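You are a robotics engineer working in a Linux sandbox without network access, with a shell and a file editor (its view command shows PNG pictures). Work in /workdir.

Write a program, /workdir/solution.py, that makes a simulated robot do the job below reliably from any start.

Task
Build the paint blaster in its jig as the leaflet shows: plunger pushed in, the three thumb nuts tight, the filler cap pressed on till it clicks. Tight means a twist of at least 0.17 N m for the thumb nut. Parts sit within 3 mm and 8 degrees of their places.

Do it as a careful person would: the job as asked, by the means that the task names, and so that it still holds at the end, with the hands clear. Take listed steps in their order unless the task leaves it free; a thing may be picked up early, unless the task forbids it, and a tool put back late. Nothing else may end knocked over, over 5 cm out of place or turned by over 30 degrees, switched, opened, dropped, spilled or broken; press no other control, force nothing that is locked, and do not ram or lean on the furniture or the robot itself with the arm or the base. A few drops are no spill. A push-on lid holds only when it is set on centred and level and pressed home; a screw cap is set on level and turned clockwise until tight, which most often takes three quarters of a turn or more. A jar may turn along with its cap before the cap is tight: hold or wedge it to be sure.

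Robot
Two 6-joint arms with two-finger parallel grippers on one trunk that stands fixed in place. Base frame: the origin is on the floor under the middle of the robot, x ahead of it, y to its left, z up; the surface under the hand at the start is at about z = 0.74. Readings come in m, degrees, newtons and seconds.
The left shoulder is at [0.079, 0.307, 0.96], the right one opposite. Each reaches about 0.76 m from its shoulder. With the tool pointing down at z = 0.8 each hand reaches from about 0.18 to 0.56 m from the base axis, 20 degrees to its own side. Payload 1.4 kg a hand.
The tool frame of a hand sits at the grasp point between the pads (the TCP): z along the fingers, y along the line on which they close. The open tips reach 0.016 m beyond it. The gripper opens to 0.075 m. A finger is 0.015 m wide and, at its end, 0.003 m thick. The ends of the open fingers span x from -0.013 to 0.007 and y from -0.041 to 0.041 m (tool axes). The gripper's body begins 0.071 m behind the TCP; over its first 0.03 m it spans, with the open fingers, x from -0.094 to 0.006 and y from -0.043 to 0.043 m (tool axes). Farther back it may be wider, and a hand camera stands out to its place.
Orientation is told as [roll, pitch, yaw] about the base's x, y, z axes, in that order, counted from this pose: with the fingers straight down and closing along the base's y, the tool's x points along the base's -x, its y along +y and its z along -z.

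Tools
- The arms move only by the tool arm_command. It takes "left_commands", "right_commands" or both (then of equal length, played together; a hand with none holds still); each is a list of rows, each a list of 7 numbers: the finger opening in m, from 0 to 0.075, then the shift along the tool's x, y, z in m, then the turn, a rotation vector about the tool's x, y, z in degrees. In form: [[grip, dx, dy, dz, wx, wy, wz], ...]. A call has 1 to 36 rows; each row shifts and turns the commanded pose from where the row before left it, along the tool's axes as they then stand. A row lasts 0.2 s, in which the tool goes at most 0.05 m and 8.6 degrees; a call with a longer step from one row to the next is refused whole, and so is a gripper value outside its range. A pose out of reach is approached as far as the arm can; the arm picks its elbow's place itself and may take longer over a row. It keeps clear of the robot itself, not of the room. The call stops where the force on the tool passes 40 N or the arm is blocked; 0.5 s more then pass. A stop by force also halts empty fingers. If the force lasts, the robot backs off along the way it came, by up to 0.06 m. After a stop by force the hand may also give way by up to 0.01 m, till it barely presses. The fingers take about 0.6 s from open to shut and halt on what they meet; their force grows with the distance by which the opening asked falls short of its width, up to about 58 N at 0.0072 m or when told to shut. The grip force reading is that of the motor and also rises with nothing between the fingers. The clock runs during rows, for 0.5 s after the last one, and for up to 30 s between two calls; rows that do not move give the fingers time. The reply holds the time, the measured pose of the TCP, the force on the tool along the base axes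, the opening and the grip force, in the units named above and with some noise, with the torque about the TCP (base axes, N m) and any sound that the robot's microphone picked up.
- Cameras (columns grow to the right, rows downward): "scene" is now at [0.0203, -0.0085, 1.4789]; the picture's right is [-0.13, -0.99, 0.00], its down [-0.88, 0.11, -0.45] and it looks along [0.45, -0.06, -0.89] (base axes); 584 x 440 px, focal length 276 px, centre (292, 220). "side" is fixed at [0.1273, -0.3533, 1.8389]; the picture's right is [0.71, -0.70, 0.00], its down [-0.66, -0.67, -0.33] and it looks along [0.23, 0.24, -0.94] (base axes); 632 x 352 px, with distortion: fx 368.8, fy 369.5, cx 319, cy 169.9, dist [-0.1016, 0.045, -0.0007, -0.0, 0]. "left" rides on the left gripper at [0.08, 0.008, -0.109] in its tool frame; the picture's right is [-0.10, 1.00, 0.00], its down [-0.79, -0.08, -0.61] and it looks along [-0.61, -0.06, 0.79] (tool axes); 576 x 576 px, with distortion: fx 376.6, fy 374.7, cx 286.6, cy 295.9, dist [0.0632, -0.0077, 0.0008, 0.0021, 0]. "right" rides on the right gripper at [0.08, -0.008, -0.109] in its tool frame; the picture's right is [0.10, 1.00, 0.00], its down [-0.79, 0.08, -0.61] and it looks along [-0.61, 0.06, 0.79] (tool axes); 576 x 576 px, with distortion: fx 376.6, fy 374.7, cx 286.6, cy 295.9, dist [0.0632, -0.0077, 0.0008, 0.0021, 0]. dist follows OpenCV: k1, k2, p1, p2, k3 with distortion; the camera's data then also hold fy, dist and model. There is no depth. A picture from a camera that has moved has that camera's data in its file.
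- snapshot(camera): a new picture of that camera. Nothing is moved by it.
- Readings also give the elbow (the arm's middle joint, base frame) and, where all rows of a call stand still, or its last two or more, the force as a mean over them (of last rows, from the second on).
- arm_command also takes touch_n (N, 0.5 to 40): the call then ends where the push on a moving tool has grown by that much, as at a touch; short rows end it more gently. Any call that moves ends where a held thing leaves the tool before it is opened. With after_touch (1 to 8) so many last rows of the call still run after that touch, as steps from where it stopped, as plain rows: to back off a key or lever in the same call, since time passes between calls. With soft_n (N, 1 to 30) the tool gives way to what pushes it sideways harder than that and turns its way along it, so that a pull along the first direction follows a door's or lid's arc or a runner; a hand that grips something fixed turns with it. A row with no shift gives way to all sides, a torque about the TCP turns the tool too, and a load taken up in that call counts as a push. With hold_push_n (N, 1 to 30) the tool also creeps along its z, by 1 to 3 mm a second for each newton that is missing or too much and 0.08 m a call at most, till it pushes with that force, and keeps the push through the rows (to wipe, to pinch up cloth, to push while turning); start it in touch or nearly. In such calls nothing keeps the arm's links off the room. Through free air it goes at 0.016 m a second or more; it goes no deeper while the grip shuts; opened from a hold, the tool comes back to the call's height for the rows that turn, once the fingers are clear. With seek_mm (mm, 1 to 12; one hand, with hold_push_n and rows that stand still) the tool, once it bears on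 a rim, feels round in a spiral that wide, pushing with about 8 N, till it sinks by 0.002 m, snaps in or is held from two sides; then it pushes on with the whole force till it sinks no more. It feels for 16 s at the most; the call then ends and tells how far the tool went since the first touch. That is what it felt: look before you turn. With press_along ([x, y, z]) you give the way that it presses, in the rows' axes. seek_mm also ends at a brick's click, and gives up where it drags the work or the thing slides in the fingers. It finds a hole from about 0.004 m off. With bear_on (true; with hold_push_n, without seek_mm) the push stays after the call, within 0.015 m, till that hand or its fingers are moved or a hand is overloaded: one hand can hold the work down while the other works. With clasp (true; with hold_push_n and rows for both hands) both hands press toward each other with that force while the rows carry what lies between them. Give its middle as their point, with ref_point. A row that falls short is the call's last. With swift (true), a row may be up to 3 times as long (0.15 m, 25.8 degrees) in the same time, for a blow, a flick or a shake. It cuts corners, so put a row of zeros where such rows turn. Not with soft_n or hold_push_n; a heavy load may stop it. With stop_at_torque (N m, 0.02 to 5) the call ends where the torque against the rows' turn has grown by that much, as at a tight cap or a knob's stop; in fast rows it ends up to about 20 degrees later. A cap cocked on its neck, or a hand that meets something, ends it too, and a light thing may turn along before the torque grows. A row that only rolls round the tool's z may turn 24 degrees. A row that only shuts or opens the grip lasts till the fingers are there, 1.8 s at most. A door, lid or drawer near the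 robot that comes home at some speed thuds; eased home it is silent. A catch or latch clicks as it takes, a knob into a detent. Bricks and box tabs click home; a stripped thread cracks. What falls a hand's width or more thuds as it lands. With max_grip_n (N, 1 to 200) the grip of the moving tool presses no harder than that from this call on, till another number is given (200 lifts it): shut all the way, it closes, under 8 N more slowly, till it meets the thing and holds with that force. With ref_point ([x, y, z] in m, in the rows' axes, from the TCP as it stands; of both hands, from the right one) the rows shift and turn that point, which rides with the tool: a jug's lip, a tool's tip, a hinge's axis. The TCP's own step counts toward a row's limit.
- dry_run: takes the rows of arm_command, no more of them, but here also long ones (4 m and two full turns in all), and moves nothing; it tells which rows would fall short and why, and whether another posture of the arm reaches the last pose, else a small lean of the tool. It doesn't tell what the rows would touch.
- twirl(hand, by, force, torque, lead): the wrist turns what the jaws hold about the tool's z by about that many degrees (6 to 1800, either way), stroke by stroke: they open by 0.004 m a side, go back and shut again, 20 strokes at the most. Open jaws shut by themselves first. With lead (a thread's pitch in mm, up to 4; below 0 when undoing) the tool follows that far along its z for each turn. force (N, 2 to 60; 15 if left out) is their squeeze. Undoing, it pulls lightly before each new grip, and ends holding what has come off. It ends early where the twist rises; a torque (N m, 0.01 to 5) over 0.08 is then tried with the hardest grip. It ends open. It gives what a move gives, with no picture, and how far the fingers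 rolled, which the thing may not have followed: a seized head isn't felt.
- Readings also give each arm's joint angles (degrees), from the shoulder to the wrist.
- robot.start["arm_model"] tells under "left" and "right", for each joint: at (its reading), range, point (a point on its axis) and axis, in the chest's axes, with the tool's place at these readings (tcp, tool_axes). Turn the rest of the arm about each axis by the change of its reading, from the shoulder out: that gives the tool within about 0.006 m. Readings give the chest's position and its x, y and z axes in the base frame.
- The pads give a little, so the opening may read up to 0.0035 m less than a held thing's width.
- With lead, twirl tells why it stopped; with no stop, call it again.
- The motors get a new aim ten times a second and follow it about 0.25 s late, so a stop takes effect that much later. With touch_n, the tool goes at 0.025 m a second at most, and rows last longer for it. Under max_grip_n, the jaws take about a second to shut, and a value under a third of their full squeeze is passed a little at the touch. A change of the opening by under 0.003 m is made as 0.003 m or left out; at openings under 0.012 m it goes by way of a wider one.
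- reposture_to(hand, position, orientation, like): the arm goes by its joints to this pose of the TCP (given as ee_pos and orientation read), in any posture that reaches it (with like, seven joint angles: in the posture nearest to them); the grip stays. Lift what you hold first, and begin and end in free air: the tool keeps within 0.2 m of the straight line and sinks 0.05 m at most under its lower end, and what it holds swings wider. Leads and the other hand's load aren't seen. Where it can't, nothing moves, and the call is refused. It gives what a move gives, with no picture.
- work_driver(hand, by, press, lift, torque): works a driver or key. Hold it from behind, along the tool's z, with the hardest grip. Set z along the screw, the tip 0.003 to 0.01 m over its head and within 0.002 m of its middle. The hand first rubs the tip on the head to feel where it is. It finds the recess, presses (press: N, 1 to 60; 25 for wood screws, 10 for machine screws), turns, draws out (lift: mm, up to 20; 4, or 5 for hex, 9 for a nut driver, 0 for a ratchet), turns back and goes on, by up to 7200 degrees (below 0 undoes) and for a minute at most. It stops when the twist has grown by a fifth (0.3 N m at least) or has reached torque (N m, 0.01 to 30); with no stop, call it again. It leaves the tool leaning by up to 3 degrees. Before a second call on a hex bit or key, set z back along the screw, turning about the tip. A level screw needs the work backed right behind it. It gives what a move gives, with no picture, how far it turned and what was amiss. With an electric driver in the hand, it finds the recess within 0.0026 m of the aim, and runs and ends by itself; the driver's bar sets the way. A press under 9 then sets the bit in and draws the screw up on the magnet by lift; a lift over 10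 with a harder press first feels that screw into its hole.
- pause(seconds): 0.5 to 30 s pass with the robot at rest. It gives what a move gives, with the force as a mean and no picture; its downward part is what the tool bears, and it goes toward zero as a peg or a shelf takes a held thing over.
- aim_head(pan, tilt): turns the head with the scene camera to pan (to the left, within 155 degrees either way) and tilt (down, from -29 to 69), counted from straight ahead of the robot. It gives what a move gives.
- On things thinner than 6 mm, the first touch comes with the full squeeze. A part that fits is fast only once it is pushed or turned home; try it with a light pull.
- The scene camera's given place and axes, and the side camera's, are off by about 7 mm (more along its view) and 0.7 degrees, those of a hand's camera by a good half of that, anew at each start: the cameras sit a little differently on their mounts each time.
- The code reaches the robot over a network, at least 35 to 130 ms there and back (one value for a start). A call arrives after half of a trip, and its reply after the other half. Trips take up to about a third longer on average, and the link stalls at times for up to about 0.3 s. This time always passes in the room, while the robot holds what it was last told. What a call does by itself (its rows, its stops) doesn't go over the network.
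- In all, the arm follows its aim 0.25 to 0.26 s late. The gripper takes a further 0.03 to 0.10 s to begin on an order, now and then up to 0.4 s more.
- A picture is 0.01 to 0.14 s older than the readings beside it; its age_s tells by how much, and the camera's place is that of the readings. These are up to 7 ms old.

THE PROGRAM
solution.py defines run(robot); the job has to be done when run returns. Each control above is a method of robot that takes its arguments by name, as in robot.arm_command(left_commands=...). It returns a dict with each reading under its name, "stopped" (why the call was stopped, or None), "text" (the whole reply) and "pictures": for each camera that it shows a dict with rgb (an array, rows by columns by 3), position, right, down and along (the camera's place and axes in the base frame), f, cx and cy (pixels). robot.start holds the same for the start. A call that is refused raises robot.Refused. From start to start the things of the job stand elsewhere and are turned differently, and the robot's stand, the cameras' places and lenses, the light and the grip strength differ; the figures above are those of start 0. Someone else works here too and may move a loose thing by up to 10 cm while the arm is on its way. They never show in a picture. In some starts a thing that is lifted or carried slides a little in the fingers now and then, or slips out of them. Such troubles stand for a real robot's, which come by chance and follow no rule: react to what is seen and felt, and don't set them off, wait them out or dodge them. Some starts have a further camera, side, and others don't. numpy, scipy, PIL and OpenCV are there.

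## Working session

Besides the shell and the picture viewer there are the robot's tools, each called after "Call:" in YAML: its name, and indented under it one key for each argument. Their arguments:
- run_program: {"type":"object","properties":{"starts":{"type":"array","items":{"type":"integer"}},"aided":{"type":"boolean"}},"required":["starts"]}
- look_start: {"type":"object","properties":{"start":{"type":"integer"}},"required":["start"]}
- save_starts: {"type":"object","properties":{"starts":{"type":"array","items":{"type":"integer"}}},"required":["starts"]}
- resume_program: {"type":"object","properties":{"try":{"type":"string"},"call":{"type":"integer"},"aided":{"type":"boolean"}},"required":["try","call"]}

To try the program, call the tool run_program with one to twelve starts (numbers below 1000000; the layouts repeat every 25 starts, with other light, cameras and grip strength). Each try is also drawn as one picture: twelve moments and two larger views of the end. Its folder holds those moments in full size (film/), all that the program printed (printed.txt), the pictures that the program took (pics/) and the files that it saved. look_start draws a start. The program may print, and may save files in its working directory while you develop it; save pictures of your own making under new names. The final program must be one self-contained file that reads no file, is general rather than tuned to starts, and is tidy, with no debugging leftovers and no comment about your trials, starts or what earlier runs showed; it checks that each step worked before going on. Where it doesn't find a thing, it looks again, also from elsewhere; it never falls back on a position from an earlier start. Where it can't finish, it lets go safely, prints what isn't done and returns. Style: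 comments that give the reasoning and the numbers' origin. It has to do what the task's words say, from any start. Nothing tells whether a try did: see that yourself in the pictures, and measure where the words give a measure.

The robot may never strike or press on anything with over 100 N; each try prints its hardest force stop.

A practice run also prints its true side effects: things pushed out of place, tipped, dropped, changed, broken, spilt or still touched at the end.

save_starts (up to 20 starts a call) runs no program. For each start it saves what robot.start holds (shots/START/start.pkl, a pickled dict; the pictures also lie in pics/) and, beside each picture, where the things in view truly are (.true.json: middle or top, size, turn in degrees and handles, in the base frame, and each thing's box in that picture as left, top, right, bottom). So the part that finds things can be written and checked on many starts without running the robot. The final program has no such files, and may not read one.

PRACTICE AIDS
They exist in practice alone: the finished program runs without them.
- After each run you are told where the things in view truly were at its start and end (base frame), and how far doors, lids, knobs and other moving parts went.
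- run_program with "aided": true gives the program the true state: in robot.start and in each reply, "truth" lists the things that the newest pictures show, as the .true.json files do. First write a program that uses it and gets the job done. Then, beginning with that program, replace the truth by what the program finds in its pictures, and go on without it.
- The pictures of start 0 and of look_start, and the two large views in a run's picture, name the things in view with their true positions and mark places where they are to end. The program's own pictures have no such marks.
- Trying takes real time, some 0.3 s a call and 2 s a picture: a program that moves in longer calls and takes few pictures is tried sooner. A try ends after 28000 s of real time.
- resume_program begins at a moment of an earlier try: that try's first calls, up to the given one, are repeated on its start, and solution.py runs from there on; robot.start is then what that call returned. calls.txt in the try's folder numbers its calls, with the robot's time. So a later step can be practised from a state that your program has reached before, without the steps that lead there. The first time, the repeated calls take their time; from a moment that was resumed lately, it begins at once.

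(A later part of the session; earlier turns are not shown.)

```bash
cd /workdir; cat src/c_models.py
```

```text
# ---------------------------------------------------------------------------------------------
# The things. Their sizes are measured from close pictures of the kit and of the grippers.
# ---------------------------------------------------------------------------------------------
TABLE = 740.0       # the world's z is counted so that the table is here; each arm is calibrated to it
BOARD = 8.0         # thickness of the jig's board
AXIS = 17.0         # height above the board of the axis that the inner parts share


def painted(paint, *solids):
    return [(solid, paint) for solid in solids]


def rod(y, z, profile, n=16):
    """Round solid along x; the profile lists (radius, x)."""
    return along_x(lathe(y, z, profile, n))


def hole(x, y, r, z):
    return post(x, y, r, z - 1, z + 0.1, 12)


# The blaster's frame: x toward the muzzle, y toward the tank, z up from the board, and the origin
# at the lower rear corner of the body.
BODY = [(3.9, 0), (214.2, 0), (220, 5.8), (220, 64.7), (214.9, 69.8), (11.9, 69.8), (0, 57.9), (0, 3.9)]
HANDLE = [(4, -0.2), (-13.3, -74.4), (-8.4, -80.1), (19.7, -80.1), (26.9, -73.6), (43.6, -0.2)]
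STUDS = [(16.8, 54.1), (206.2, 34.1), (8.8, -66.2)]


def jig_items():
    teal = [prism(BODY, 0, 2.9), prism(HANDLE, 0, 2.9), post(57.9, 13.5, 7.2, 2.9, 11)]
    teal += walls(BODY, 2.9, 2.9, 16, [(0, 0, 48.9, 66.9, 10.4), (2, 1, 15.2, 26.7, 12),
                                       (2, 1, 45.3, 58.5, 10.9), (4, 0, 97.7, 80.2, 8.8)])
    teal += walls(HANDLE, 2.9, 2.9, 16) + [post(89, y, 2.3, 2.9, 20.5, 12) for y in (19.9, 49.9)]
    teal += [post(x, y, 4.5, 2.9, 31.5) for x, y in STUDS]
    # Pockets: middle, opening, turn, height of the floor and of the rim.
    for x, y, dx, dy, yaw, floor, rim in ((152.1, 20.9, 80.1, 28, 0, 3.1, 9), (147.1, 52, 73.8, 15.6, 0, 8.9, 12.3),
                                          (201.3, 52, 19.6, 17.7, 0, 7.6, 10.4), (37.9, 30, 21.6, 12.7, 0, 10.5, 16.1),
                                          (16.9, -31.3, 21.6, 41.7, -13, 4, 9.6)):
        teal += pocket(x, y, dx, dy, 2.9, rim, 3.3, yaw)
        teal.append(apply(flat(x, y, 0, yaw), box(-dx / 2, dx / 2, -dy / 2, dy / 2, 1, floor)))
    pegs = [(6, -86.7), (90, -7), (185.1, -6.7), (-6.6, 29.8), (40, 76.2), (185.1, 76.3), (226.5, 35.7)]
    return (painted('teal', *teal) + painted('black', *[post(x, y, 5.6, 0, 5, 12) for x, y in pegs])
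            + painted('metal', post(57.9, 13.5, 1.8, 11, 27, 8), *[post(x, y, 3.1, 31.5, 44, 12) for x, y in STUDS])
            + painted('wood', box(-30, 270, -98.3, 133.2, -BOARD, 0)))


JIG = Shape(jig_items(), 2.5)
# The leaflet leans back by 30 degrees; its frame is at the middle of its foot, x away from the reader.
LEAFLET = Shape(painted('white', apply(turn(Y, 30), box(0, 3, -210, 210, 0, 303))), 8)
# The corners of the table top; the jig is screwed to it.
TOP = np.array([(-520, -190), (775, 460)])
# The plate that the arms stand on, in the base frame.
PLATFORM = Shape(painted('black', box(-100, 160, -450, 450, 800, 895)), 12)

# A finger in the tool frame: z, far edge (the near edge is x = 6), inner and outer face from the pad.
FINGER = [(16, -4.9, 0, 2.8), (4, -15.9, 0, 4.9), (-8, -26.7, 0.55, 6.8), (-22, -39.3, 1.4, 11.9),
          (-36, -52.6, 2.1, 18.5), (-54, -85, 2.1, 27), (-68, -100, 2.1, 27)]


@functools.cache
def hand_shape(opening, pieces='fingers roots body wrist'):
    """The gripper at that opening in whole mm, or some pieces of it."""
    solids = {'fingers': [], 'roots': [], 'body': [box(-96, 6, -52, 52, -96, -65)],
              'wrist': [apply(shift(87, 0, -119) @ turn(Y, -37.6), box(-13, 13, -22, 22, -13, 13)),
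                        box(-14, 85, -14, 14, -122, -110), post(-44, 0, 32, -130, -96, 8),
                        post(-44, 0, 85, -210, -130, 8)]}
    for s in (1, -1):
        rings = np.array([[(x, s * (opening / 2 + y), z) for x, y in ((far, a), (6, a), (6, b), (far, b))]
                          for z, far, a, b in FINGER])
        for k in range(len(rings) - 1):
            solids['fingers' if k < 4 else 'roots'].append(rings[k:k + 2])
    return Shape(painted('finger', *[s for name in pieces.split() for s in solids[name]]),
                 4 if 'wrist' in pieces else 2)


class Kind:
    """A kind of part, in a frame that has z = 0 under it and its axes as in the blaster.

    seats: its places in the blaster. period: the turn after which it looks the same (0: round).
    grips: (x, y, direction of closing or None for any, width, height of the finger tips, height at
    which the pads should bear, shifts allowed along the pads). rim: how high it sits if it misses
    its seat. squeeze: the grip in N.
    """

    def __init__(self, name, items, seats, period, grips, rim, squeeze=25, rough=False):
        self.name, self.seats, self.period, self.grips = name, seats, period, grips
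        self.rim, self.squeeze = rim, squeeze
        self.shape = Shape(items, 1.5 if np.ptp(np.vstack([s[0] for s, _ in items]), axis=0).max() < 120 else 3, rough)
        # The portion in the first paint is what shows as a patch: its middle, and its size, long side first.
        self.paint = items[0][1]
        V = np.vstack([s.reshape(-1, 3) for s, paint in items if paint == self.paint])
        self.patch, self.size = (V.min(0) + V.max(0)) / 2, np.r_[np.sort(np.ptp(V, axis=0)[:2])[::-1], np.ptp(V[:, 2])]


def rounded_box(a, b, h, r):
    c = np.radians([90 * k + 30 * j for k in range(4) for j in range(4)])
    corner = np.repeat([(1, 1), (-1, 1), (-1, -1), (1, -1)], 4, 0) * (a - r, b - r)
    return np.array([np.c_[corner + r * max(np.cos(t), 0.01) * np.c_[np.cos(c), np.sin(c)],
                           np.full(16, (r if k < 4 else h - r) + r * np.sin(t))]
                     for k, t in enumerate(np.radians([-90, -60, -30, 0, 0, 30, 60, 90]))])


def spool(paint, half, flange, side, r):
    """A tube between two square flanges."""
    return painted(paint, rod(0, side, [(r, flange - half), (r, half - flange)], 20),
                   *[box(x, x + flange, -side, side, 0, 2 * side) for x in (-half, half - flange)])


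def tank_items():
    # The body is a super-ellipsoid: a little fuller than an ellipsoid, seen from the side.
    t = np.radians(np.linspace(-82, 82, 12))
    body = lathe(0, 0, np.c_[np.cos(t) ** 0.72, np.sign(t) * np.abs(np.sin(t)) ** 0.72], 28)
    neck = apply(shift(-11.3, 0, 18) @ turn(Z, 90), rod(0, 0, [(7.9, -32.5), (7.9, -20)]))
    return painted('pink', body * (48, 25.9, 18.3) + (0, 0, 18), post(15.6, 0, 7.9, 18, 42), neck,
                   *[box(-22.4, -0.2, y, y + 3.7, 7.3, 28.7) for y in (-36.2, -28.5)])


CHAMBER = Kind('air chamber', painted('blue', rounded_box(10.85, 21, 25.8, 4.5)), [flat(16.9, -31.3, 4, -13)], 180,
               [(0, 0, 0, 22, 13.5, 18, (0, -6, 6)), (0, 0, 90, 42, 13.5, 18, (0,))], 5.6)
VALVE = Kind('valve block',
             painted('purple', prism([(-15.1, -21.1), (-11.2, -25), (14.9, -25), (14.9, 25), (-11.2, 25),
                                      (-15.1, 21.1)], 0.7, 24.1))
             + painted('hole', hole(0, -15, 2.8, 24.1), hole(0, 15, 2.8, 24.1))
             + painted('metal', *[rod(y, 13.7, [(2.9, 14.9), (2.9, 19.4)], 12) for y in (-15, 15)]),
             [flat(89, 34.9, 3, 0)], 360, [(0, 0, 0, 30, 12, 18, (0,)), (0, 0, 90, 50, 14.5, 19, (0,))], 17.5)
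CYLINDER = Kind('pump cylinder',
                spool('white', 40, 5.2, 14, 12.2) + painted('hole', rod(0, 14, [(5.5, 39), (5.5, 40.1)])),
                [flat(152.1, 20.9, 3, 0)], 360, [(0, 0, 90, 24.4, 11, 14, (0, -10, 10, -20, 20))], 6)
PLUNGER = Kind('plunger', painted('yellow', box(31.2, 48, -11, 11, 0, 22))
               + painted('rod', rod(0, 11, [(3.8, -48), (4.8, -47), (4.8, 31.2)])),
               [flat(197, 20.9, AXIS - 11, 0)], 360, [(39.6, 0, 90, 22, 5, 13, (0,))], 4, 40)
NOZZLE = Kind('nozzle', painted('orange', box(-22.5, -3.1, -9, 9, 0, 18), rod(0, 9, [(5.7, -3.1), (5.7, 8.2)]),
                                rod(0, 9, [(8.8, 8.2), (8.8, 15.2), (4.6, 22.5)])),
              [flat(214.1, 52, 8, 0)], 360,
              [(0, 0, 0, 45, 4.5, 9, (0,)), (-12.8, 0, 90, 18, 8.5, 13, (0, -5, 5))], 2.5)
BARREL = Kind('barrel', spool('metal', 37, 4.8, 8, 6.1), [flat(147.1, 52, 9, 0)], 180,
              [(0, 0, 90, 12.2, 4.3, 8, (0, -10, 10))], 3.3)
SPRING = Kind('spring', painted('metal', rod(0, 6.5, [(6.7, -11), (6.7, 11)])), [flat(37.9, 30, 10.5, 0)], 180,
              [(0, 0, 0, 22, 6.3, 9, (0,)), (0, 0, 90, 13, 3, 6.5, (0,))], 5.6, 15, rough=True)
TRIGGER = Kind('trigger',
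               painted('red', post(0, 0, 8.2, 0.4, 11.6),
                       *[prism(o, 0.4, 11.6) for o in ([(-5, 0), (5.7, 0), (3.1, 22), (-4.7, 22)],
                                                       [(-6, 0), (-6.1, -27.8), (1.7, -25.9), (6.8, 0)],
                                                       [(-6.1, -27.8), (1.9, -38.9), (7.7, -41), (1.7, -25.9)])])
               + painted('hole', hole(0, 0, 2.4, 11.6)),
               [flat(57.9, 13.5, 11, 0)], 360, [(0, 0, 0, 16.4, 4.5, 8, (0, -2.5, 2.5))], 16)
TANK = Kind('tank', tank_items(), [flat(100.3, 98.8, 0, 0)], 360,
            [(9, 0, 90, 51, 16.5, 18.5, (0, -4, 4, -8, 8))], 8, 40)
COVER = Kind('cover', painted('teal', prism(BODY, 0, 15.8), prism(HANDLE, 0, 15.8))
             + painted('yellow', box(48.6, 143.5, 24.4, 37.6, 15.8, 25.4))
             + painted('hole', *[hole(x, y, 3.5, 15.8) for x, y in STUDS])
             + painted('white', *[box(x, x + 4.1, 13.4, 59, 15, 16.1) for x in (157.7, 166.7, 175.7)]),
             [flat(0, 0, 16, 0)], 360, [(90, 31, 90, 13.5, 17.5, 22, (0, -12, 12))], 15, 55)
NUT = Kind('thumb nut', painted('black', post(0, 0, 11.7, 0.3, 10.6, 24)) + painted('hole', hole(0, 0, 3.3, 10.6)),
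           [flat(x, y, 32, 0) for x, y in STUDS], 0, [(0, 0, None, 23.4, 2.5, 7, (0,))], 12)
CAP = Kind('filler cap', painted('yellow', post(0, 0, 11.3, 0.6, 11.3, 24)), [TANK.seats[0] @ shift(15.6, 0, 33)], 0,
           [(0, 0, None, 22.6, 3.5, 8, (0,))], 9)
# A wooden rest for the plunger, which has to stay where it is.
REST = Kind('plunger rest', painted('wood', box(-62, 62, -32, 32, 0, 5)), [], 180, [], 0)
# The leaflet's order, steps 2 to 10.
ORDER = [CHAMBER, VALVE, CYLINDER, PLUNGER, NOZZLE, BARREL, SPRING, TRIGGER, TANK, COVER, NUT, NUT, NUT, CAP]
```

```bash
cd /workdir; cat src/d_arm.py
```

```text
# ---------------------------------------------------------------------------------------------
# The arms. Link lengths and joint ranges are those of robot.start['arm_model']; both arms are
# alike once the joints are counted the same way round.
# ---------------------------------------------------------------------------------------------
UPPER, FORE, BEND = 264.0, 252.24, 13.76      # the elbow is straight when it reads BEND degrees
FLIP = pose(np.diag([-1.0, 1.0, -1.0]))       # the tool's axes when the fingers point straight down
WRIST_TO_TOOL = shift(-44, 0, -166.3) @ FLIP
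# The joints keep 5 degrees off their stops, and the elbow 22 off the straight, where it loses control.
LOWEST, HIGHEST = np.array([(-110, -83, 36, -83, -83, -113), (110, 113, 170, 83, 83, 113)], float)
WIDE = 75.0         # the widest opening
CRUISE = TABLE + 72     # the studs end 52 above the table; hand and load travel 20 higher
# What the readings don't know: joint offsets (degrees), the place of the arm's foot (mm), the
# camera's seat (mm, radians) and the play in the gears (degrees), which is new after every move.
ERROR_SPREAD = np.r_[[3.0] * 6, [12.0] * 3, spread_of(4.5, 0.45), [0.16] * 6]
# Measured by pressing on the board: the joints' stiffness in N m a radian, and their friction in degrees.
STIFFNESS = np.array([80, 80, 80, 10, 10, 10])
FRICTION = (0.3, 0.48, 0.25, 0.35, 0.28, 0.28)
OFFSETS, FOOT, SEAT, PLAY = slice(0, 6), slice(6, 9), slice(9, 15), slice(15, 21)


def forward(q):
    """The tool's pose, seen from the arm's foot, for six joint angles in degrees."""
    return (turn(Z, q[0]) @ shift(20) @ turn(Y, q[1]) @ shift(z=UPPER) @ turn(Y, q[2] - 90) @ shift(245, 0, 60)
            @ turn(Y, q[3] - 90) @ shift(z=-74) @ turn(X, q[4]) @ turn(Z, q[5]) @ WRIST_TO_TOOL)


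def inverse(T):
    """The joint angles for one pose or many, elbow up. Out of reach, the elbow comes out bent backward."""
    x, y, z = np.moveaxis(T @ inv(WRIST_TO_TOOL), (-2, -1), (0, 1))[:3]
    swing = np.arctan2(y[3], x[3])
    x, y = x * np.cos(swing) + y * np.sin(swing), y * np.cos(swing) - x * np.sin(swing)
    pitch = np.arctan2(x[2], z[2])
    out, up = x[3] + 74 * np.sin(pitch) - 20, z[3] + 74 * np.cos(pitch)
    c = (out ** 2 + up ** 2 - UPPER ** 2 - FORE ** 2) / (2 * UPPER * FORE)
    elbow = np.arccos(np.clip(c, -1, 1)) + np.minimum(1 - c, 0)
    lean = np.arctan2(out, up) - np.arctan2(FORE * np.sin(elbow), UPPER + FORE * np.cos(elbow))
    q = np.stack([swing, lean, elbow, pitch - lean - elbow, -np.arcsin(y[2]), np.arctan2(y[0], y[1])], -1)
    return np.degrees(q) + (0, 0, BEND, 180 - BEND, 0, 0)


def eased(poses, mm, degrees):
    """Poses along a path, at most that far apart, which start and end slowly."""
    steps = np.array([untwist(inv(A) @ B) for A, B in zip(poses, poses[1:])])
    length = np.maximum(np.linalg.norm(steps[:, :3], axis=1) / mm,
                        np.degrees(np.linalg.norm(steps[:, 3:], axis=1)) / degrees) + 1e-6
    t = np.linspace(0, 1, int(1.5 * length.sum()) + 2)[1:]
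    at = np.interp(t * t * (3 - 2 * t) * length.sum(), np.r_[0, np.cumsum(length)], np.arange(len(poses)))
    index = np.minimum(at.astype(int), len(steps) - 1)
    return [poses[i] @ twist(steps[i] * (s - i)) for i, s in zip(index, at)]


def slopes_of(predict, errors):
    back, probes = inv(predict(errors)), np.diag(ERROR_SPREAD * 1e-4)
    return np.array([untwist(back @ predict(errors + e)) for e in probes]).T / probes.diagonal()


def tool_at(p, yaw, lean=0.0, roll=0.0):
    """The tool at p with its camera behind it as seen along yaw, and the fingers leaning forward."""
    return flat(*p, yaw) @ turn(Y, -lean) @ turn(X, roll) @ FLIP


class Arm:
    """One arm with its camera. It takes and gives true poses in the world, and learns its own errors."""

    def __init__(self, robot, name):
        self.robot, self.name = robot, name
        self.side = 1 if name == 'left' else -1
        self.foot = np.array(robot.start['chest position']) * 1000 + (60, 300 * self.side, 0)
        self.errors, self.doubt = np.zeros(len(ERROR_SPREAD)), np.diag(ERROR_SPREAD ** 2)
        # Each joint's sag and friction in degrees, and their covariance.
        self.lag = np.c_[np.zeros(6), FRICTION]
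        self.lag_doubt = np.tile(np.diag([0.3, 0.1]) ** 2, (6, 1, 1))
        self.opening, self.load, self.held = WIDE, None, None
        self.take(robot.start)
        self.aim = self.read
        self.told_seat = inv(self.read) @ Picture(robot.start['pictures'][name]).told

    def take(self, reply):
        turned = Rotation.from_euler('xyz', reply[self.name + '_orientation'], degrees=True).as_matrix()
        self.read = pose(turned, np.array(reply[self.name + '_ee_pos']) * 1000) @ FLIP
        self.width = reply[self.name + '_gripper_width'] * 1000
        self.force, self.moment = (np.array(reply[self.name + key]) for key in ('_force', '_moment'))
        self.stopped = reply['stopped']

    def placed(self, read, errors):
        q = inverse(shift(*-self.foot) @ read) + errors[OFFSETS] + errors[PLAY]
        return shift(*self.foot + errors[FOOT]) @ forward(q)

    @property
    def tool(self):
        return self.placed(self.read, self.errors)

    def seat(self, errors=None):
        """The camera's pose in the tool frame."""
        return self.told_seat @ twist((self.errors if errors is None else errors)[SEAT])

    def joints(self, T):
        """What the joints read when the tool truly is at T."""
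        return inverse(shift(*-self.foot - self.errors[FOOT]) @ T) - self.errors[OFFSETS] - self.errors[PLAY]

    def slack(self, T):
        """Degrees that the joints have to spare at T; below zero it is out of reach."""
        q = self.joints(T)
        return np.minimum(q - LOWEST, HIGHEST - q).min(-1)

    def camera(self, errors):
        return self.placed(self.read, errors) @ self.seat(errors)

    def bearing(self, p):
        return np.degrees(np.arctan2(p[1] - self.foot[1], p[0] - self.foot[0]))

    def facing(self, swing, out, z, lean=0.0):
        """The tool that far out from the foot, with its wrist straight."""
        return tool_at(apply(flat(*self.foot[:2], z, swing), (out, 0, 0)), swing, lean)

    def spread(self, predict):
        """The standard deviations of a pose that `predict` tells from the errors."""
        H = slopes_of(predict, self.errors)
        return np.sqrt((H @ self.doubt @ H.T).diagonal())

    def learn(self, predict, seen, cover):
        """Iterated Kalman step: such a pose was seen, with that covariance."""
        x = self.errors
        for _ in range(3):
            H = slopes_of(predict, x)
            gain = self.doubt @ H.T @ np.linalg.inv(H @ self.doubt @ H.T + cover)
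            x = self.errors + gain @ (untwist(inv(predict(x)) @ seen) + H @ (x - self.errors))
        self.errors, self.doubt = x, self.doubt - gain @ H @ self.doubt

    def touched(self, z):
        """Learns from the finger tips resting lightly on that level."""
        tips = hand_shape(round(self.width), 'fingers').verts
        tip = shift(*tips[apply(self.tool, tips)[:, 2].argmin()])
        # The links bend by about 0.4 mm under such a touch, which the readings miss.
        seen = shift(*(self.tool @ tip)[:2, 3], z - 0.4)
        say('touched', (self.tool @ tip)[2, 3] - z + 0.4)  # dev
        self.learn(lambda e: shift(*(self.placed(self.read, e) @ tip)[:3, 3]), seen, np.diag([1e4, 1e4, 0.3 ** 2, 1, 1, 1]))

    def loosen(self, share):
        """After a move, that share of the play is unknown again."""
        keep = np.ones(len(self.errors))
        keep[PLAY] = np.sqrt(1 - share)
        self.errors = self.errors * keep
        self.doubt = self.doubt * np.outer(keep, keep) + np.diag((1 - keep ** 2) * ERROR_SPREAD ** 2)

    def send(self, aims, **options):
        """Commands these joint angles, one set a row. Gives False if the robot stopped them."""
        aims = [shift(*self.foot) @ forward(q) for q in aims]
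        while aims:
            rows = []
            while aims and len(rows) < 36:
                # A step beyond the robot's limits of 50 mm and 8.6 degrees is split.
                step = untwist(inv(self.aim) @ aims[0])
                size = max(np.linalg.norm(step[:3]) / 48, np.degrees(np.linalg.norm(step[3:])) / 8.3)
                step = step / np.ceil(size) if size > 1 else step
                self.aim = self.aim @ twist(step) if size > 1 else aims.pop(0)
                rows.append([self.opening / 1000, *(step[:3] / 1000).tolist(), *np.degrees(step[3:]).tolist()])
            self.take(self.robot.arm_command(**{self.name + '_commands': rows}, **options))
            if self.stopped:
                self.aim = self.read
                return False
        return True

    def drive(self, legs, mm, degrees):
        """The joint angles along the legs, and the way that each joint turns at each of them."""
        start, q, ways = self.tool, [], []
        for leg in legs:
            path = [start] + eased([start, *np.reshape(leg, (-1, 4, 4))], mm, degrees)
            angles, start = self.joints(np.array(path)), path[-1]
            steps = np.diff(angles, axis=0)
            # A joint with under 0.04 degrees to go is better left alone.
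            q, ways = q + list(angles[1:]), ways + list(np.sign(steps) * np.minimum(np.abs(steps).sum(0) / 0.04, 1) ** 2)
        return np.array(q), np.array(ways)

    def move(self, *legs, mm=36.0, degrees=6.5, free=True, push=0.0, **options):
        """Moves through the legs, each a pose or a list of poses, and comes to rest after each.

        Friction holds each joint some tenths of a degree behind its aim, so the aim leads by that
        much; at the end it goes to the middle of the dead band, lest the joint creep. What a move
        through free air still misses teaches the sag and the friction.
        """
        q, ways = self.drive(legs, mm, degrees)
        sag, stick = self.lag[:, 0] + self.give(-push * Z, (0, 0, 10)), self.lag[:, 1]
        free = free and not push
        aims = q + sag + stick * ways
        length = np.abs(np.diff(np.vstack([self.joints(self.tool), q]), axis=0)).sum(0)
        done = self.send([*aims, aims[-1], aims[-1], q[-1] + sag], **options)
        note('move', self.name, length, ways[-1], q[-1], self.joints(self.tool), self.lag.copy(), free, mm)  # dev
        if done and free:
            self.lag_doubt += np.diag([1, 0.03]) * min(0.02 + 0.005 * length.max(), 0.3) ** 2
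            for j, miss in enumerate(q[-1] - self.joints(self.tool)):
                H, P = np.array([1, ways[-1, j]]), self.lag_doubt[j]
                if abs(H[1]) > 0.9:
                    gain = P @ H / (H @ P @ H + 0.15 ** 2)
                    self.lag[j] += gain * np.clip(miss, -0.8, 0.8)
                    self.lag_doubt[j] = P - np.outer(gain, H @ P)
            self.lag[:, 1] = np.maximum(self.lag[:, 1], 0.02)
        self.loosen(min(1.0, 0.3 + length.max() / 10))
        return done

    def give(self, force, point):
        """How far each joint's aim must lie beyond it for that force (N) at a point in the tool frame."""
        q = self.joints(self.tool)
        slopes = np.array([apply(forward(q + d), point) - apply(forward(q), point) for d in np.eye(6) * 1e-3])
        return np.degrees(np.degrees(slopes @ force) / STIFFNESS)

    def fingers(self, opening, **options):
        self.opening = float(np.clip(opening, 0, WIDE))
        self.send([inverse(shift(*-self.foot) @ self.aim)] * 3, **options)

    def snapshot(self):
        pic = Picture(self.robot.snapshot(camera=self.name)['pictures'][self.name])
        # The camera's told place is the newest reading, and with more digits.
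        self.read = pic.told @ inv(self.told_seat)
        pic.cam = self.camera(self.errors)
        return pic
```

```bash
cd /workdir; cat src/e_bench.py src/f_find.py
```

```text
# ---------------------------------------------------------------------------------------------
# The bench: what stands where, how the hands get about, and how the jig calibrates them.
# ---------------------------------------------------------------------------------------------
class Failed(Exception):
    """A step that couldn't be done."""


class Part:
    def __init__(self, kind, T, score=0.0):
        self.kind, self.T, self.score, self.seated = kind, T, score, False

    @property
    def body(self):
        return self.kind.shape, self.T

    @property
    def middle(self):
        return apply(self.T, self.kind.shape.middle)


def clearance(body, others):
    """About the least distance in mm from a body to the others as it is lowered to its pose."""
    shape, T = body
    middle = apply(T, shape.middle)
    return min([other.room(apply(inv(B) @ T, shape.skin)) for other, B in others
                if np.linalg.norm((apply(B, other.middle) - middle)[:2]) < shape.radius + other.radius + MARGINS[-1]],
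               default=MARGINS[-1])


def lowest(bodies):
    return min(apply(T, shape.verts)[:, 2].min() for shape, T in bodies)


class Bench:
    def __init__(self, robot):
        self.robot = robot
        self.arms = [Arm(robot, 'left'), Arm(robot, 'right')]
        self.jig = None
        self.furniture = [(PLATFORM, np.eye(4))]
        self.parts = []

    def bodies(self, but=None):
        """All that is known to lie on the table."""
        return [(JIG, self.jig)] + [p.body for p in self.parts if p is not but]

    def travel(self, arm, goal):
        """Up, across by the joints and down."""
        def carried(T):
            return [(hand_shape(round(arm.width)), T)] + ([(arm.load.kind.shape, T @ arm.held)] if arm.load else [])

        def raised(T):
            return shift(z=max(0.0, CRUISE - lowest(carried(T)))) @ T

        def across(*stops):
            q = [arm.joints(T) for T in stops]
            q = np.vstack([np.linspace(a, b, int(np.abs(b - a).max() / 5) + 2) for a, b in zip(q, q[1:])])
            return [raised(arm.placed(shift(*arm.foot) @ forward(v), arm.errors)) for v in q]

        up, over = raised(arm.tool), raised(goal)
        # Where the leaflet or the robot's plate is in the way, the hand goes by way of mid-air.
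        ways = [[up, over]] + [[up] + [arm.facing(arm.bearing(T[:3, 3]), out, 930) for T in (up, over)] + [over]
                               for out in (380, 300)]
        for stops in ways:
            path = across(*stops)
            room = [min(clearance(b, self.furniture) for b in carried(T)) for T in path]
            if min(room) >= min(18, room[0], room[-1]):
                break
        return arm.move(*[leg for leg, far in ((up, gap(arm.tool, up)[0] > 1), (path, True),
                                               (goal, gap(goal, over)[0] > 1)) if far])

    def park(self, arm):
        """Folded and swung outward, the arm is clear of the other one and of the head's view."""
        goal = arm.facing(45 * arm.side, 235, 980)
        if gap(arm.tool, goal)[0] > 40:
            self.travel(arm, goal)

    def find_jig(self):
        """The shell is one of the large teal patches in the head's view."""
        for pan, tilt in ((None, None), (0, 55), (20, 60), (-20, 60)):
            if tilt:
                self.robot.aim_head(pan=pan, tilt=tilt)
            pic = Picture(self.robot.snapshot(camera='scene')['pictures']['scene'])
            fits = []
            for px in patches(hued(pic, 'teal', np.ones(pic.size[::-1], bool)))[:4]:
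                # The muzzle points to the right, and the shell's middle of area is at (93, 20).
                T = flat(*pic.on_level(px.mean(0), TABLE + BOARD + 8)[0, :2], TABLE + BOARD, -90) @ shift(-93, -20)
                fits += search(pic, JIG, T, 45, np.arange(-15, 16, 3), count=2)
            best = max(fits, key=lambda f: f.score, default=None)
            if best and best.score > 0.28:
                self.jig = flat(*best.T[:2, 3], TABLE + BOARD, yaw_of(best.T))
                # The leaflet stands somewhere behind the jig and faces the robot.
                fits = search(pic, LEAFLET, self.jig @ flat(105, 275, -BOARD, 90), 240, np.arange(-30, 31, 2), count=6)
                self.furniture.append((LEAFLET, max(fits, key=lambda f: f.score).T))
                return
        raise Failed('the jig is not in sight')

    def hand_in(self, arm, pic, pieces='fingers roots body'):
        return hand_shape(round(arm.width), pieces), pic.cam @ inv(arm.seat())

    def fix_camera(self, arm, pic):
        """Learns where the camera sits on the hand from the outline of the fingers."""
        shape, T = self.hand_in(arm, pic, 'fingers')
        spread = arm.spread(arm.seat)
        fit = Fit(pic, shape, T, 2 * spread + spread_of(0.3, 0.05), 24 if spread.max() > 1.5 else 3.5,
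                  [self.hand_in(arm, pic, 'roots body')], pic.cam)
        if fit.score > 0.6:
            # The model of the fingers is good to some tenths of a mm, however often they are seen.
            cover = np.linalg.inv(fit.info + np.diag(spread_of(20, 3) ** -2.0)) * 4 + np.diag(spread_of(0.3, 0.05) ** 2)
            arm.learn(arm.seat, inv(fit.T) @ pic.cam, cover)
            pic.cam = arm.camera(arm.errors)
        return fit

    def look(self, arm):
        """A picture from the hand's camera, with its pose as well known as can be."""
        pic = arm.snapshot()
        if not arm.load and arm.width > 40:
            self.fix_camera(arm, pic)
        pic.fixed = self.fix(arm, pic)
        pic.hand = self.hand_in(arm, pic)
        return pic

    def fix(self, arm, pic):
        """Learns from the jig where the camera truly is. Gives False if the jig doesn't show well."""
        others = [self.hand_in(arm, pic)] + [p.body for p in self.parts if p.seated]
        if arm.load:
            others.append((arm.load.kind.shape, arm.tool @ arm.held))
        spread = arm.spread(arm.camera)
        reach = pic.f[0] * np.linalg.norm(spread[3:]) + pic.scale(self.jig[:3, 3]) * np.linalg.norm(spread[:3])
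        spread = 2 * spread + spread_of(3, 0.7)

        def refined(T, reach):
            return Fit(pic, JIG, T, spread, reach, others, pic.cam, most=900)

        fit = refined(self.jig, min(6 + 1.5 * reach, 24))
        if fit.length < 300:
            return False
        if fit.score < 0.5:
            guesses = search(pic, JIG, self.jig, 70 if reach > 20 else 20, np.arange(-9, 10, 3), others, 3)
            fit = max([fit] + [refined(g.T, 16) for g in guesses], key=lambda f: f.score)
        if fit.score < 0.36:
            return False
        cover = np.linalg.inv(fit.info + np.diag(spread_of(50, 8) ** -2.0)) * 4
        arm.learn(arm.camera, self.jig @ inv(fit.T) @ pic.cam, cover)
        pic.cam = arm.camera(arm.errors)
        return True

    def view_of(self, arm, p, distance, turns=(0, 30, -30, 60, -60), leans=(0, 15, 30, 45)):
        """A tool pose in reach that shows p in the picture's free half, or None."""
        for lean in leans:
            for angle in turns:
                T = tool_at((0, 0, 0), arm.bearing(p) + angle, lean)
                # The fingers begin 33 degrees off the tool's axis; the free half's middle is at 18.
                eye = arm.seat()[:3, 3] + distance * apply(turn(Y, -18), Z)
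                T = shift(*p - apply(T, eye)) @ T
                hand = hand_shape(round(WIDE)), T
                if arm.slack(T) > 3 and lowest([hand]) > CRUISE and clearance(hand, self.furniture) >= 25:
                    return T
        return None
# ---------------------------------------------------------------------------------------------
# Finding the loose parts. Patches in the picture only suggest them: the table bears splashes of
# the same paints, so the outline has to fit as well, and in every picture that shows the place.
# ---------------------------------------------------------------------------------------------
def bare_table(bench, pic):
    """A mask of the pixels that show the table top, or something loose on it."""
    px = np.stack(np.meshgrid(*[np.arange(2, n, 4) for n in pic.size]), -1)
    P = pic.on_level(px, TABLE)
    place = apply(inv(bench.jig), P)[:, :2]
    # Beyond 600 mm a pixel is too coarse for the small parts.
    bare = ((place > TOP[0] - 25) & (place < TOP[1])).all(1) & (np.linalg.norm(P - pic.cam[:3, 3], axis=1) < 600)
    known = [pic.hand, (JIG, bench.jig), *bench.furniture] + [p.body for p in bench.parts if p.seated]
    bare[bare] = cast([(shape, inv(pic.cam) @ T) for shape, T in known], pic.rays(px)[bare])[3] < 0
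    bare = cv2.resize(bare.reshape(px.shape[:2]).astype(np.uint8), pic.size.tolist(), interpolation=cv2.INTER_NEAREST)
    return cv2.erode(bare, disc(9)) > 0


def suggestions(bench, pic, kinds):
    """(kind, where the middle of its painted portion may be) for each patch of a fitting hue and size."""
    table = bare_table(bench, pic)
    if table.sum() < 2000:
        return
    # Grey parts show by their sharp edges alone; shadows are softer than 3.5% a pixel.
    tone = tones(pic.layer(0.9))
    sharp = np.hypot(*np.gradient(tone[..., 0])) > 0.035
    gaudy = np.linalg.norm(tone[..., 1:] - np.median(tone[table][:, 1:], axis=0), axis=2) > 0.25
    sharp &= table & (cv2.dilate(gaudy.astype(np.uint8), disc(7)) == 0)
    grey = patches(cv2.morphologyEx(cv2.morphologyEx(sharp.astype(np.uint8), cv2.MORPH_CLOSE, disc(11)),
                                    cv2.MORPH_OPEN, disc(5)))
    for kind in kinds:
        for px in grey if kind.paint in ('white', 'metal', 'black') else patches(hued(pic, kind.paint, table) & table):
            z = TABLE + kind.patch[2]
            (x, y), sides, _ = cv2.minAreaRect(pic.on_level(px, z)[:, :2].astype(np.float32))
            if 0.6 * kind.size[0] < max(sides) < 1.35 * np.linalg.norm(kind.size) + 14 and min(sides) > 0.4 * kind.size[1]:
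                yield kind, np.array([x, y, z]), pic.scale((x, y, z))


def lying(kind, T):
    """The pose T with the part settled on the table. Only the plunger may lie aslant."""
    return T if kind is PLUNGER else flat(*T[:2, 3], TABLE, yaw_of(T))


def lying_spread(kind):
    """How far a loose part may be off. Its apparent size tells its height less well than the arm does."""
    return spread_of((6, 6, 2), (12, 4, 8)) if kind is PLUNGER else spread_of((6, 6, 0.4), (0.5, 0.5, 8))


def refit(bench, pic, part, reach=7.0):
    """The part fitted anew within `reach` mm of where it is believed to be."""
    others = [pic.hand] + bench.bodies(but=part)
    return Fit(pic, part.kind.shape, part.T, lying_spread(part.kind), reach * pic.scale(part.middle), others,
               part.T @ shift(*part.kind.shape.middle), most=300)


def seek_out(bench, pic, kind, p):
    """The best fit of that kind of part with its painted portion near p."""
    # The plunger's rod slopes down to the table by 4.5 degrees.
    T = shift(*p) @ turn(Y, -4.5 * (kind is PLUNGER)) @ shift(*-kind.patch)
    turns = np.arange(0, kind.period or 1, 4 if kind is COVER else 7.5)
    fits = search(pic, kind.shape, T, 7 + 0.12 * kind.size[0], turns, [pic.hand, (JIG, bench.jig)], 4, kind.patch)
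    return max(fits, key=lambda f: f.score, default=None)


def overlap(a, b):
    return (REST not in (a.kind, b.kind) or a.kind is b.kind) and min(clearance(a.body, [b.body]), clearance(b.body, [a.body])) < -2


def find_parts(bench, pics, wanted):
    """Adds to the bench's parts the best-founded ones of the wanted kinds, as many as are listed."""
    tried, found = [], []
    hints = [(scale, pic, kind, p) for pic in pics for kind, p, scale in suggestions(bench, pic, dict.fromkeys(wanted))]
    for _, pic, kind, p in sorted(hints, key=lambda h: -h[0]):
        known = any(f.kind.paint == kind.paint and f.score > 0.5 and f.kind.shape.depth_of(apply(inv(f.T), [p]))[0] > -6
                    for f in found + bench.parts)
        if known or sum(k is kind and np.linalg.norm(p - q) < 12 for k, q in tried) >= 3:
            continue
        tried.append((kind, p))
        fit = seek_out(bench, pic, kind, p)
        if fit is None or fit.score < 0.3 or fit.clear < 0.6:
            continue
        part = Part(kind, lying(kind, fit.T))
        views = [q for q in pics if q.inside(q.pixels(part.middle)) and 0.6 < q.scale(part.middle) < 6]
        fits = [refit(bench, q, part, 5) for q in sorted(views, key=lambda q: -q.scale(part.middle))[:5]]
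        fits = [f for f in fits if f.clear > 0.7]
        if fits:
            # Near views count most. A little weight on zero favours what is seen more than once.
            weights = np.array([f.length for f in fits])
            part.score = weights @ [f.score for f in fits] / (weights.sum() + 0.1 * weights.max())
            found.append(part)
    wanted = list(wanted)
    for part in sorted(found, key=lambda f: -f.score):
        if part.score > 0.25 and part.kind in wanted and not any(overlap(part, p) for p in bench.parts):
            bench.parts.append(part)
            wanted.remove(part.kind)
    bench.rivals = found  # dev
    return wanted
```

```bash
cd /workdir; cat src/g_plan.py src/h_handle.py
```

```text
# ---------------------------------------------------------------------------------------------
# Planning grasps. Pointing down, a hand reaches only 490 mm from its foot, and parts lie up to
# 700 away; so the fingers may lean about the line on which they close, which leaves the pads flat.
# ---------------------------------------------------------------------------------------------
LEANS = (0, 10, 20, 28, 35, 41, 46, -12, -24)
# The plunger is lowered into the muzzle's notch with its tip 5 mm short of the cylinder.
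STROKE = 48.0
STROKE_TURN = 50.0


class Grasp:
    """A way to hold a part: T is the tool's pose in the part's frame."""

    def __init__(self, kind, grip, yaw, lean, along):
        x, y, _, self.width, tips, bear, _ = grip
        self.kind, self.lean = kind, lean
        T = tool_at((0, 0, 0), 0, lean)
        pad = apply(T, [(u, 0, z) for z in np.arange(16, -9, -1.0)
                        for u in np.arange(6, np.interp(-z, (-16, 8), (-4.9, -26.7)), -1.0)])
        bearing = pad[pad[:, 2] - pad[:, 2].min() < 2 * (bear - tips)]
        self.T = flat(x, y, tips, yaw) @ shift(along - bearing[:, 0].mean(), 0, -pad[:, 2].min()) @ T
        self.cost = (lean / 32) ** 2 + abs(along) / 40 + 0.3 * kind.grips.index(grip) + 0.2 * (lean < 0)

    def hand(self, T, spare):
        """The hand on a part at T, opened by `spare` mm more than the part is wide."""
        return hand_shape(round(min(self.width + spare, WIDE))), T @ self.T


@functools.cache
def grasps_of(kind):
    """The grasps in which the open fingers touch no other piece of the part, nor the camera the table."""
    grasps = [Grasp(kind, grip, yaw, lean, along) for grip in kind.grips for lean in LEANS for along in grip[6]
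              for yaw in ([0] if grip[2] is None else [grip[2] - 90, grip[2] + 90])]
    return [g for g in grasps if clearance(g.hand(np.eye(4), 6), [(kind.shape, np.eye(4))]) >= 1
            and lowest([(hand_shape(0, 'body wrist'), g.T)]) > 10]


def strain(arm, T):
    """A cost for working at each of the poses and 60 mm above it; infinite out of reach."""
    slack = np.minimum(arm.slack(T), arm.slack(shift(z=60) @ T))
    return np.where(slack < 0, np.inf, 1.5 * np.maximum(0.0, 1 - slack / 14) ** 2)


def room_for(bench, hand, part):
    # The leaflet and the robot's plate are known less well than the parts.
    return min(clearance(hand, bench.bodies(but=part)), clearance(hand, bench.furniture) - 9)


class Hold:
    """An arm with a grasp on a part at T, and how much wider than the part the fingers may open there."""

    def __init__(self, arm, grasp, T, spare, cost):
        self.arm, self.grasp, self.T, self.spare, self.cost = arm, grasp, T, spare, cost


def stations(kind):
    """The poses that a part passes in the jig, seen from its seat; it is lowered to the first."""
    if kind is PLUNGER:
        return np.array([shift(STROKE), np.eye(4)])
    if kind is NUT:
        return np.array([turn(Z, a * STROKE_TURN) for a in (0, -0.5, 0.5)])
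    return np.eye(4)[None]


def holds(bench, part, T, seated=False, among=None):
    """The cheapest hold on the part at T for each pair of arm and grasp that has one."""
    kind, found = part.kind, {}
    path = stations(kind) if seated else np.eye(4)[None]
    turned = np.array([T @ turn(Z, a) for a in range(0, 360, kind.period or 15)])
    for arm, grasp in [(a, g) for a in bench.arms for g in grasps_of(kind)] if among is None else among:
        costs, best = strain(arm, turned[:, None] @ path @ grasp.T).max(1), np.inf
        for k in np.argsort(costs):
            # In the jig the fingers only have to let go; on the table they need room for error.
            for extra, spare, need in [(0, 4, 0)] if seated else [(0, 22, 4), (0.3, 14, 3), (0.7, 9, 1)]:
                if costs[k] + extra < best:
                    room = min(room_for(bench, grasp.hand(S, spare), part) for S in turned[k] @ path)
                    cost = costs[k] + extra + max(0, 3 - room) / 4
                    if room >= need and cost < best:
                        best, found[arm, grasp] = cost, Hold(arm, grasp, turned[k], spare, cost)
    return found


def free_spots(bench, part):
    """Places on the table with room round them."""
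    spots = apply(bench.jig, [(x, y, -BOARD) for x in range(-400, 621, 20) for y in range(-150, 231, 20)])
    edge = (apply(inv(bench.jig), spots)[:, :2] - TOP[0]).min(1)
    room = np.min([-shape.depth_of(apply(inv(T), spots + (0, 0, 4)))
                   for shape, T in bench.bodies(but=part) + bench.furniture[1:]] + [edge + 10], axis=0)
    return spots[room > 0.6 * part.kind.shape.radius + 22]


def staging(bench, part, takings, seatings):
    """The cheapest way to lay the part down where it can be taken for its seat: (cost, taking, laying)."""
    kind, plans = part.kind, []
    level = inv(flat(*part.middle[:2], TABLE, yaw_of(part.T))) @ part.T
    turns = np.array([turn(Z, a) for a in range(0, 360, 20)])
    spots = np.array([shift(*spot) for spot in free_spots(bench, part)]).reshape(-1, 1, 4, 4)
    places = spots @ turns @ level
    way = np.linalg.norm(spots[..., :3, 3] - part.middle, axis=-1) / 1500
    ends = sorted(seatings.values(), key=lambda h: h.cost + h.grasp.cost)[:4]
    for first in sorted(takings.values(), key=lambda h: h.cost + h.grasp.cost)[:4]:
        lay = strain(first.arm, places @ inv(part.T) @ first.T @ first.grasp.T) + way
        for end in ends:
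            retake = strain(end.arm, places @ end.grasp.T)
            costs = lay + (retake if kind.period else retake.min(1, keepdims=True))
            costs = costs + first.cost + first.grasp.cost / 2 + end.cost + end.grasp.cost
            plans += [(costs.flat[k], first, end, places.reshape(-1, 4, 4)[k]) for k in np.argsort(costs, None)[:60]]
    best = None
    for cost, first, end, T in sorted(plans, key=lambda p: p[0]):
        if cost > (best[0] - 0.1 if best else 1e6):
            break
        laid = T @ inv(part.T) @ first.T
        if (clearance((kind.shape, T), bench.bodies(but=part)) >= 13
                and room_for(bench, first.grasp.hand(laid, 14), part) >= 4):
            for then in holds(bench, part, T, among=[(end.arm, end.grasp)]).values():
                if best is None or cost + then.cost < best[0]:
                    best = cost + then.cost, first, Hold(first.arm, first.grasp, laid, 14, 0)
    return best


def plan(bench, part, seat):
    """The next taking of the part, where it is set down, and whether that is its seat."""
    seatings = holds(bench, part, seat, seated=True)
    if not seatings:
        raise Failed(f'no hand can set the {part.kind.name} in its place')
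    takings = holds(bench, part, part.T)
    plans = [(takings[key].cost + end.cost + end.grasp.cost, takings[key], end)
             for key, end in seatings.items() if key in takings]
    direct = min(plans, key=lambda p: p[0], default=(np.inf,))
    # Laying a part down and taking it again is worth about as much as a lean of 35 degrees.
    if direct[0] > min(h.cost + h.grasp.cost for h in seatings.values()) + 1.2:
        staged = staging(bench, part, takings, seatings)
        if staged and staged[0] + 1.0 < direct[0]:
            return *staged[1:], False
    if not plans:
        raise Failed(f'the {part.kind.name} is out of reach')
    return *direct[1:], True
# ---------------------------------------------------------------------------------------------
# Taking and setting down.
# ---------------------------------------------------------------------------------------------
    """This attempt came to nothing; the part has to be looked for and taken anew."""


def take(bench, part, hold):
    """Takes the part off the table. Its pose in the tool frame is kept as arm.held."""
    arm, grasp, kind = hold.arm, hold.grasp, part.kind
    G = inv(part.T) @ hold.T @ grasp.T
    arm.opening = min(grasp.width + hold.spare, WIDE)
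    bench.travel(arm, shift(z=60) @ part.T @ G)
    for rise, reach in ((22, 12), (0, 4)):
        pic = bench.look(arm)
        fit = refit(bench, pic, part, reach)
        say('take', kind.name, rise, fit.score, small(inv(part.T) @ fit.T))  # dev
        if fit.score < 0.3:
            raise Again
        part.T = lying(kind, fit.T)
        if rise:
            arm.move(shift(z=rise) @ part.T @ G)
    tips = lowest([(hand_shape(0, 'fingers'), part.T @ G)]) - TABLE
    if tips < 12:
        arm.move(shift(z=-tips - 6) @ part.T @ G, mm=5, free=False)
        say('F', arm.force)  # dev
        arm.touched(TABLE)
    for _ in range(3):
        arm.move(part.T @ G, mm=10)
        say('at', small(inv(part.T) @ arm.tool @ inv(G)))  # dev
        if abs(arm.tool[2, 3] - (part.T @ G)[2, 3]) < 1:
            break
    arm.fingers(0, max_grip_n=kind.squeeze)
    say('width', arm.width, grasp.width)  # dev
    if abs(arm.width - grasp.width + 1) > 4:
        raise Again
    error = untwist(inv(arm.tool) @ part.T @ G) * (1, 0, 1, 0.5, 1, 0.5)
    arm.load, arm.taken = part, twist(error) @ inv(G)
    arm.held = arm.taken
    arm.move(shift(z=30) @ arm.tool)
    check_load(bench, arm, bench.look(arm))


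def check_load(bench, arm, pic):
    part, tool = arm.load, pic.cam @ inv(arm.seat())
    frame = flat(*tool[:3, 3], yaw_of(tool @ turn(Z, 90)) + 90)
    fit = Fit(pic, part.kind.shape, tool @ arm.held, spread_of((2, 0.7, 0.4), (0.5, 0.7, 1.5)), 5,
              [pic.hand] + bench.bodies(but=part), frame, tool @ arm.taken)
    say('held', fit.score, small(inv(frame) @ fit.T @ inv(tool @ arm.taken) @ frame), arm.width, pic.fixed)  # dev
    if fit.score > 0.2:
        arm.held = inv(tool) @ fit.T
    part.T = tool @ arm.held


def bring(bench, arm, T, tolerance=1.0):
    """Brings the load to T by sight."""
    for _ in range(3):
        arm.move(T @ inv(arm.held), mm=10)
        check_load(bench, arm, bench.look(arm))
        off = untwist(inv(T) @ arm.load.T)
        say('off', small(inv(T) @ arm.load.T))  # dev
        if np.linalg.norm(off[:2]) < tolerance:
            break


def feel_in(arm, T):
    """Lowers the load to its seat at T; where it lands on a rim, it is slid round in widening circles."""
    def height():
        return (arm.tool @ arm.held)[2, 3] - T[2, 3]

    rim = arm.load.kind.rim
    arm.move(shift(z=-2) @ T @ inv(arm.held), mm=2.5, free=False)
    say('down', small(inv(T) @ arm.tool @ arm.held), arm.force)  # dev
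    for radius in (2, 3.5, 5, 6.5, 8):
        if height() < 1.0:
            break
        level = shift(z=height() - 1) @ T @ inv(arm.held)
        ring = [shift(radius * np.cos(a), radius * np.sin(a)) @ level for a in np.arange(15) * np.pi / 6]
        arm.move(ring + [level], mm=2.5, push=1.5)
        say('ring', radius, small(inv(T) @ arm.tool @ arm.held), arm.force)  # dev
    arm.move(shift(z=height() - 1) @ T @ inv(arm.held), push=5)
    say('push', small(inv(T) @ arm.tool @ arm.held), arm.force)  # dev


def set_in(bench, part, hold):
    arm, kind = hold.arm, part.kind
    T = hold.T
    bench.travel(arm, shift(z=kind.rim + 25) @ T @ inv(arm.held))
    check_load(bench, arm, bench.look(arm))
    bring(bench, arm, shift(z=kind.rim + 3) @ T)
    feel_in(arm, T)
    check_load(bench, arm, bench.look(arm))
    say('pressed', small(inv(T) @ part.T))  # dev
    let_go(bench, arm, hold.spare)
    part.seated = True
    pic = bench.look(arm)
    fit = Fit(pic, kind.shape, T, spread_of(2, 3), 7.5, [pic.hand] + bench.bodies(but=part))
    part.T = T
    say('RESULT', kind.name, fit.score, small(inv(T) @ fit.T))  # dev


def let_go(bench, arm, spare):
    arm.move(arm.tool, free=False)
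    arm.fingers(arm.width + spare + 1)
    arm.load = None
    arm.move(shift(z=45) @ arm.tool)


def lay_down(bench, part, hold):
    arm = hold.arm
    bench.travel(arm, shift(z=15) @ hold.T @ inv(arm.held))
    arm.move(shift(z=-3) @ hold.T @ inv(arm.held), mm=6, free=False)
    say('laid', small(inv(hold.T) @ arm.tool @ arm.held), arm.force)  # dev
    part.T = lying(part.kind, arm.tool @ arm.held)
    let_go(bench, arm, hold.spare)


def install(bench, part, seat):
    for _ in range(3):
        first, end, home = plan(bench, part, seat)
        say('PLAN', part.kind.name, first.arm.name, first.grasp.lean, home)  # dev
        for arm in bench.arms:
            if arm is not first.arm:
                bench.park(arm)
        take(bench, part, first)
        if home:
            return set_in(bench, part, end)
        lay_down(bench, part, end)
```

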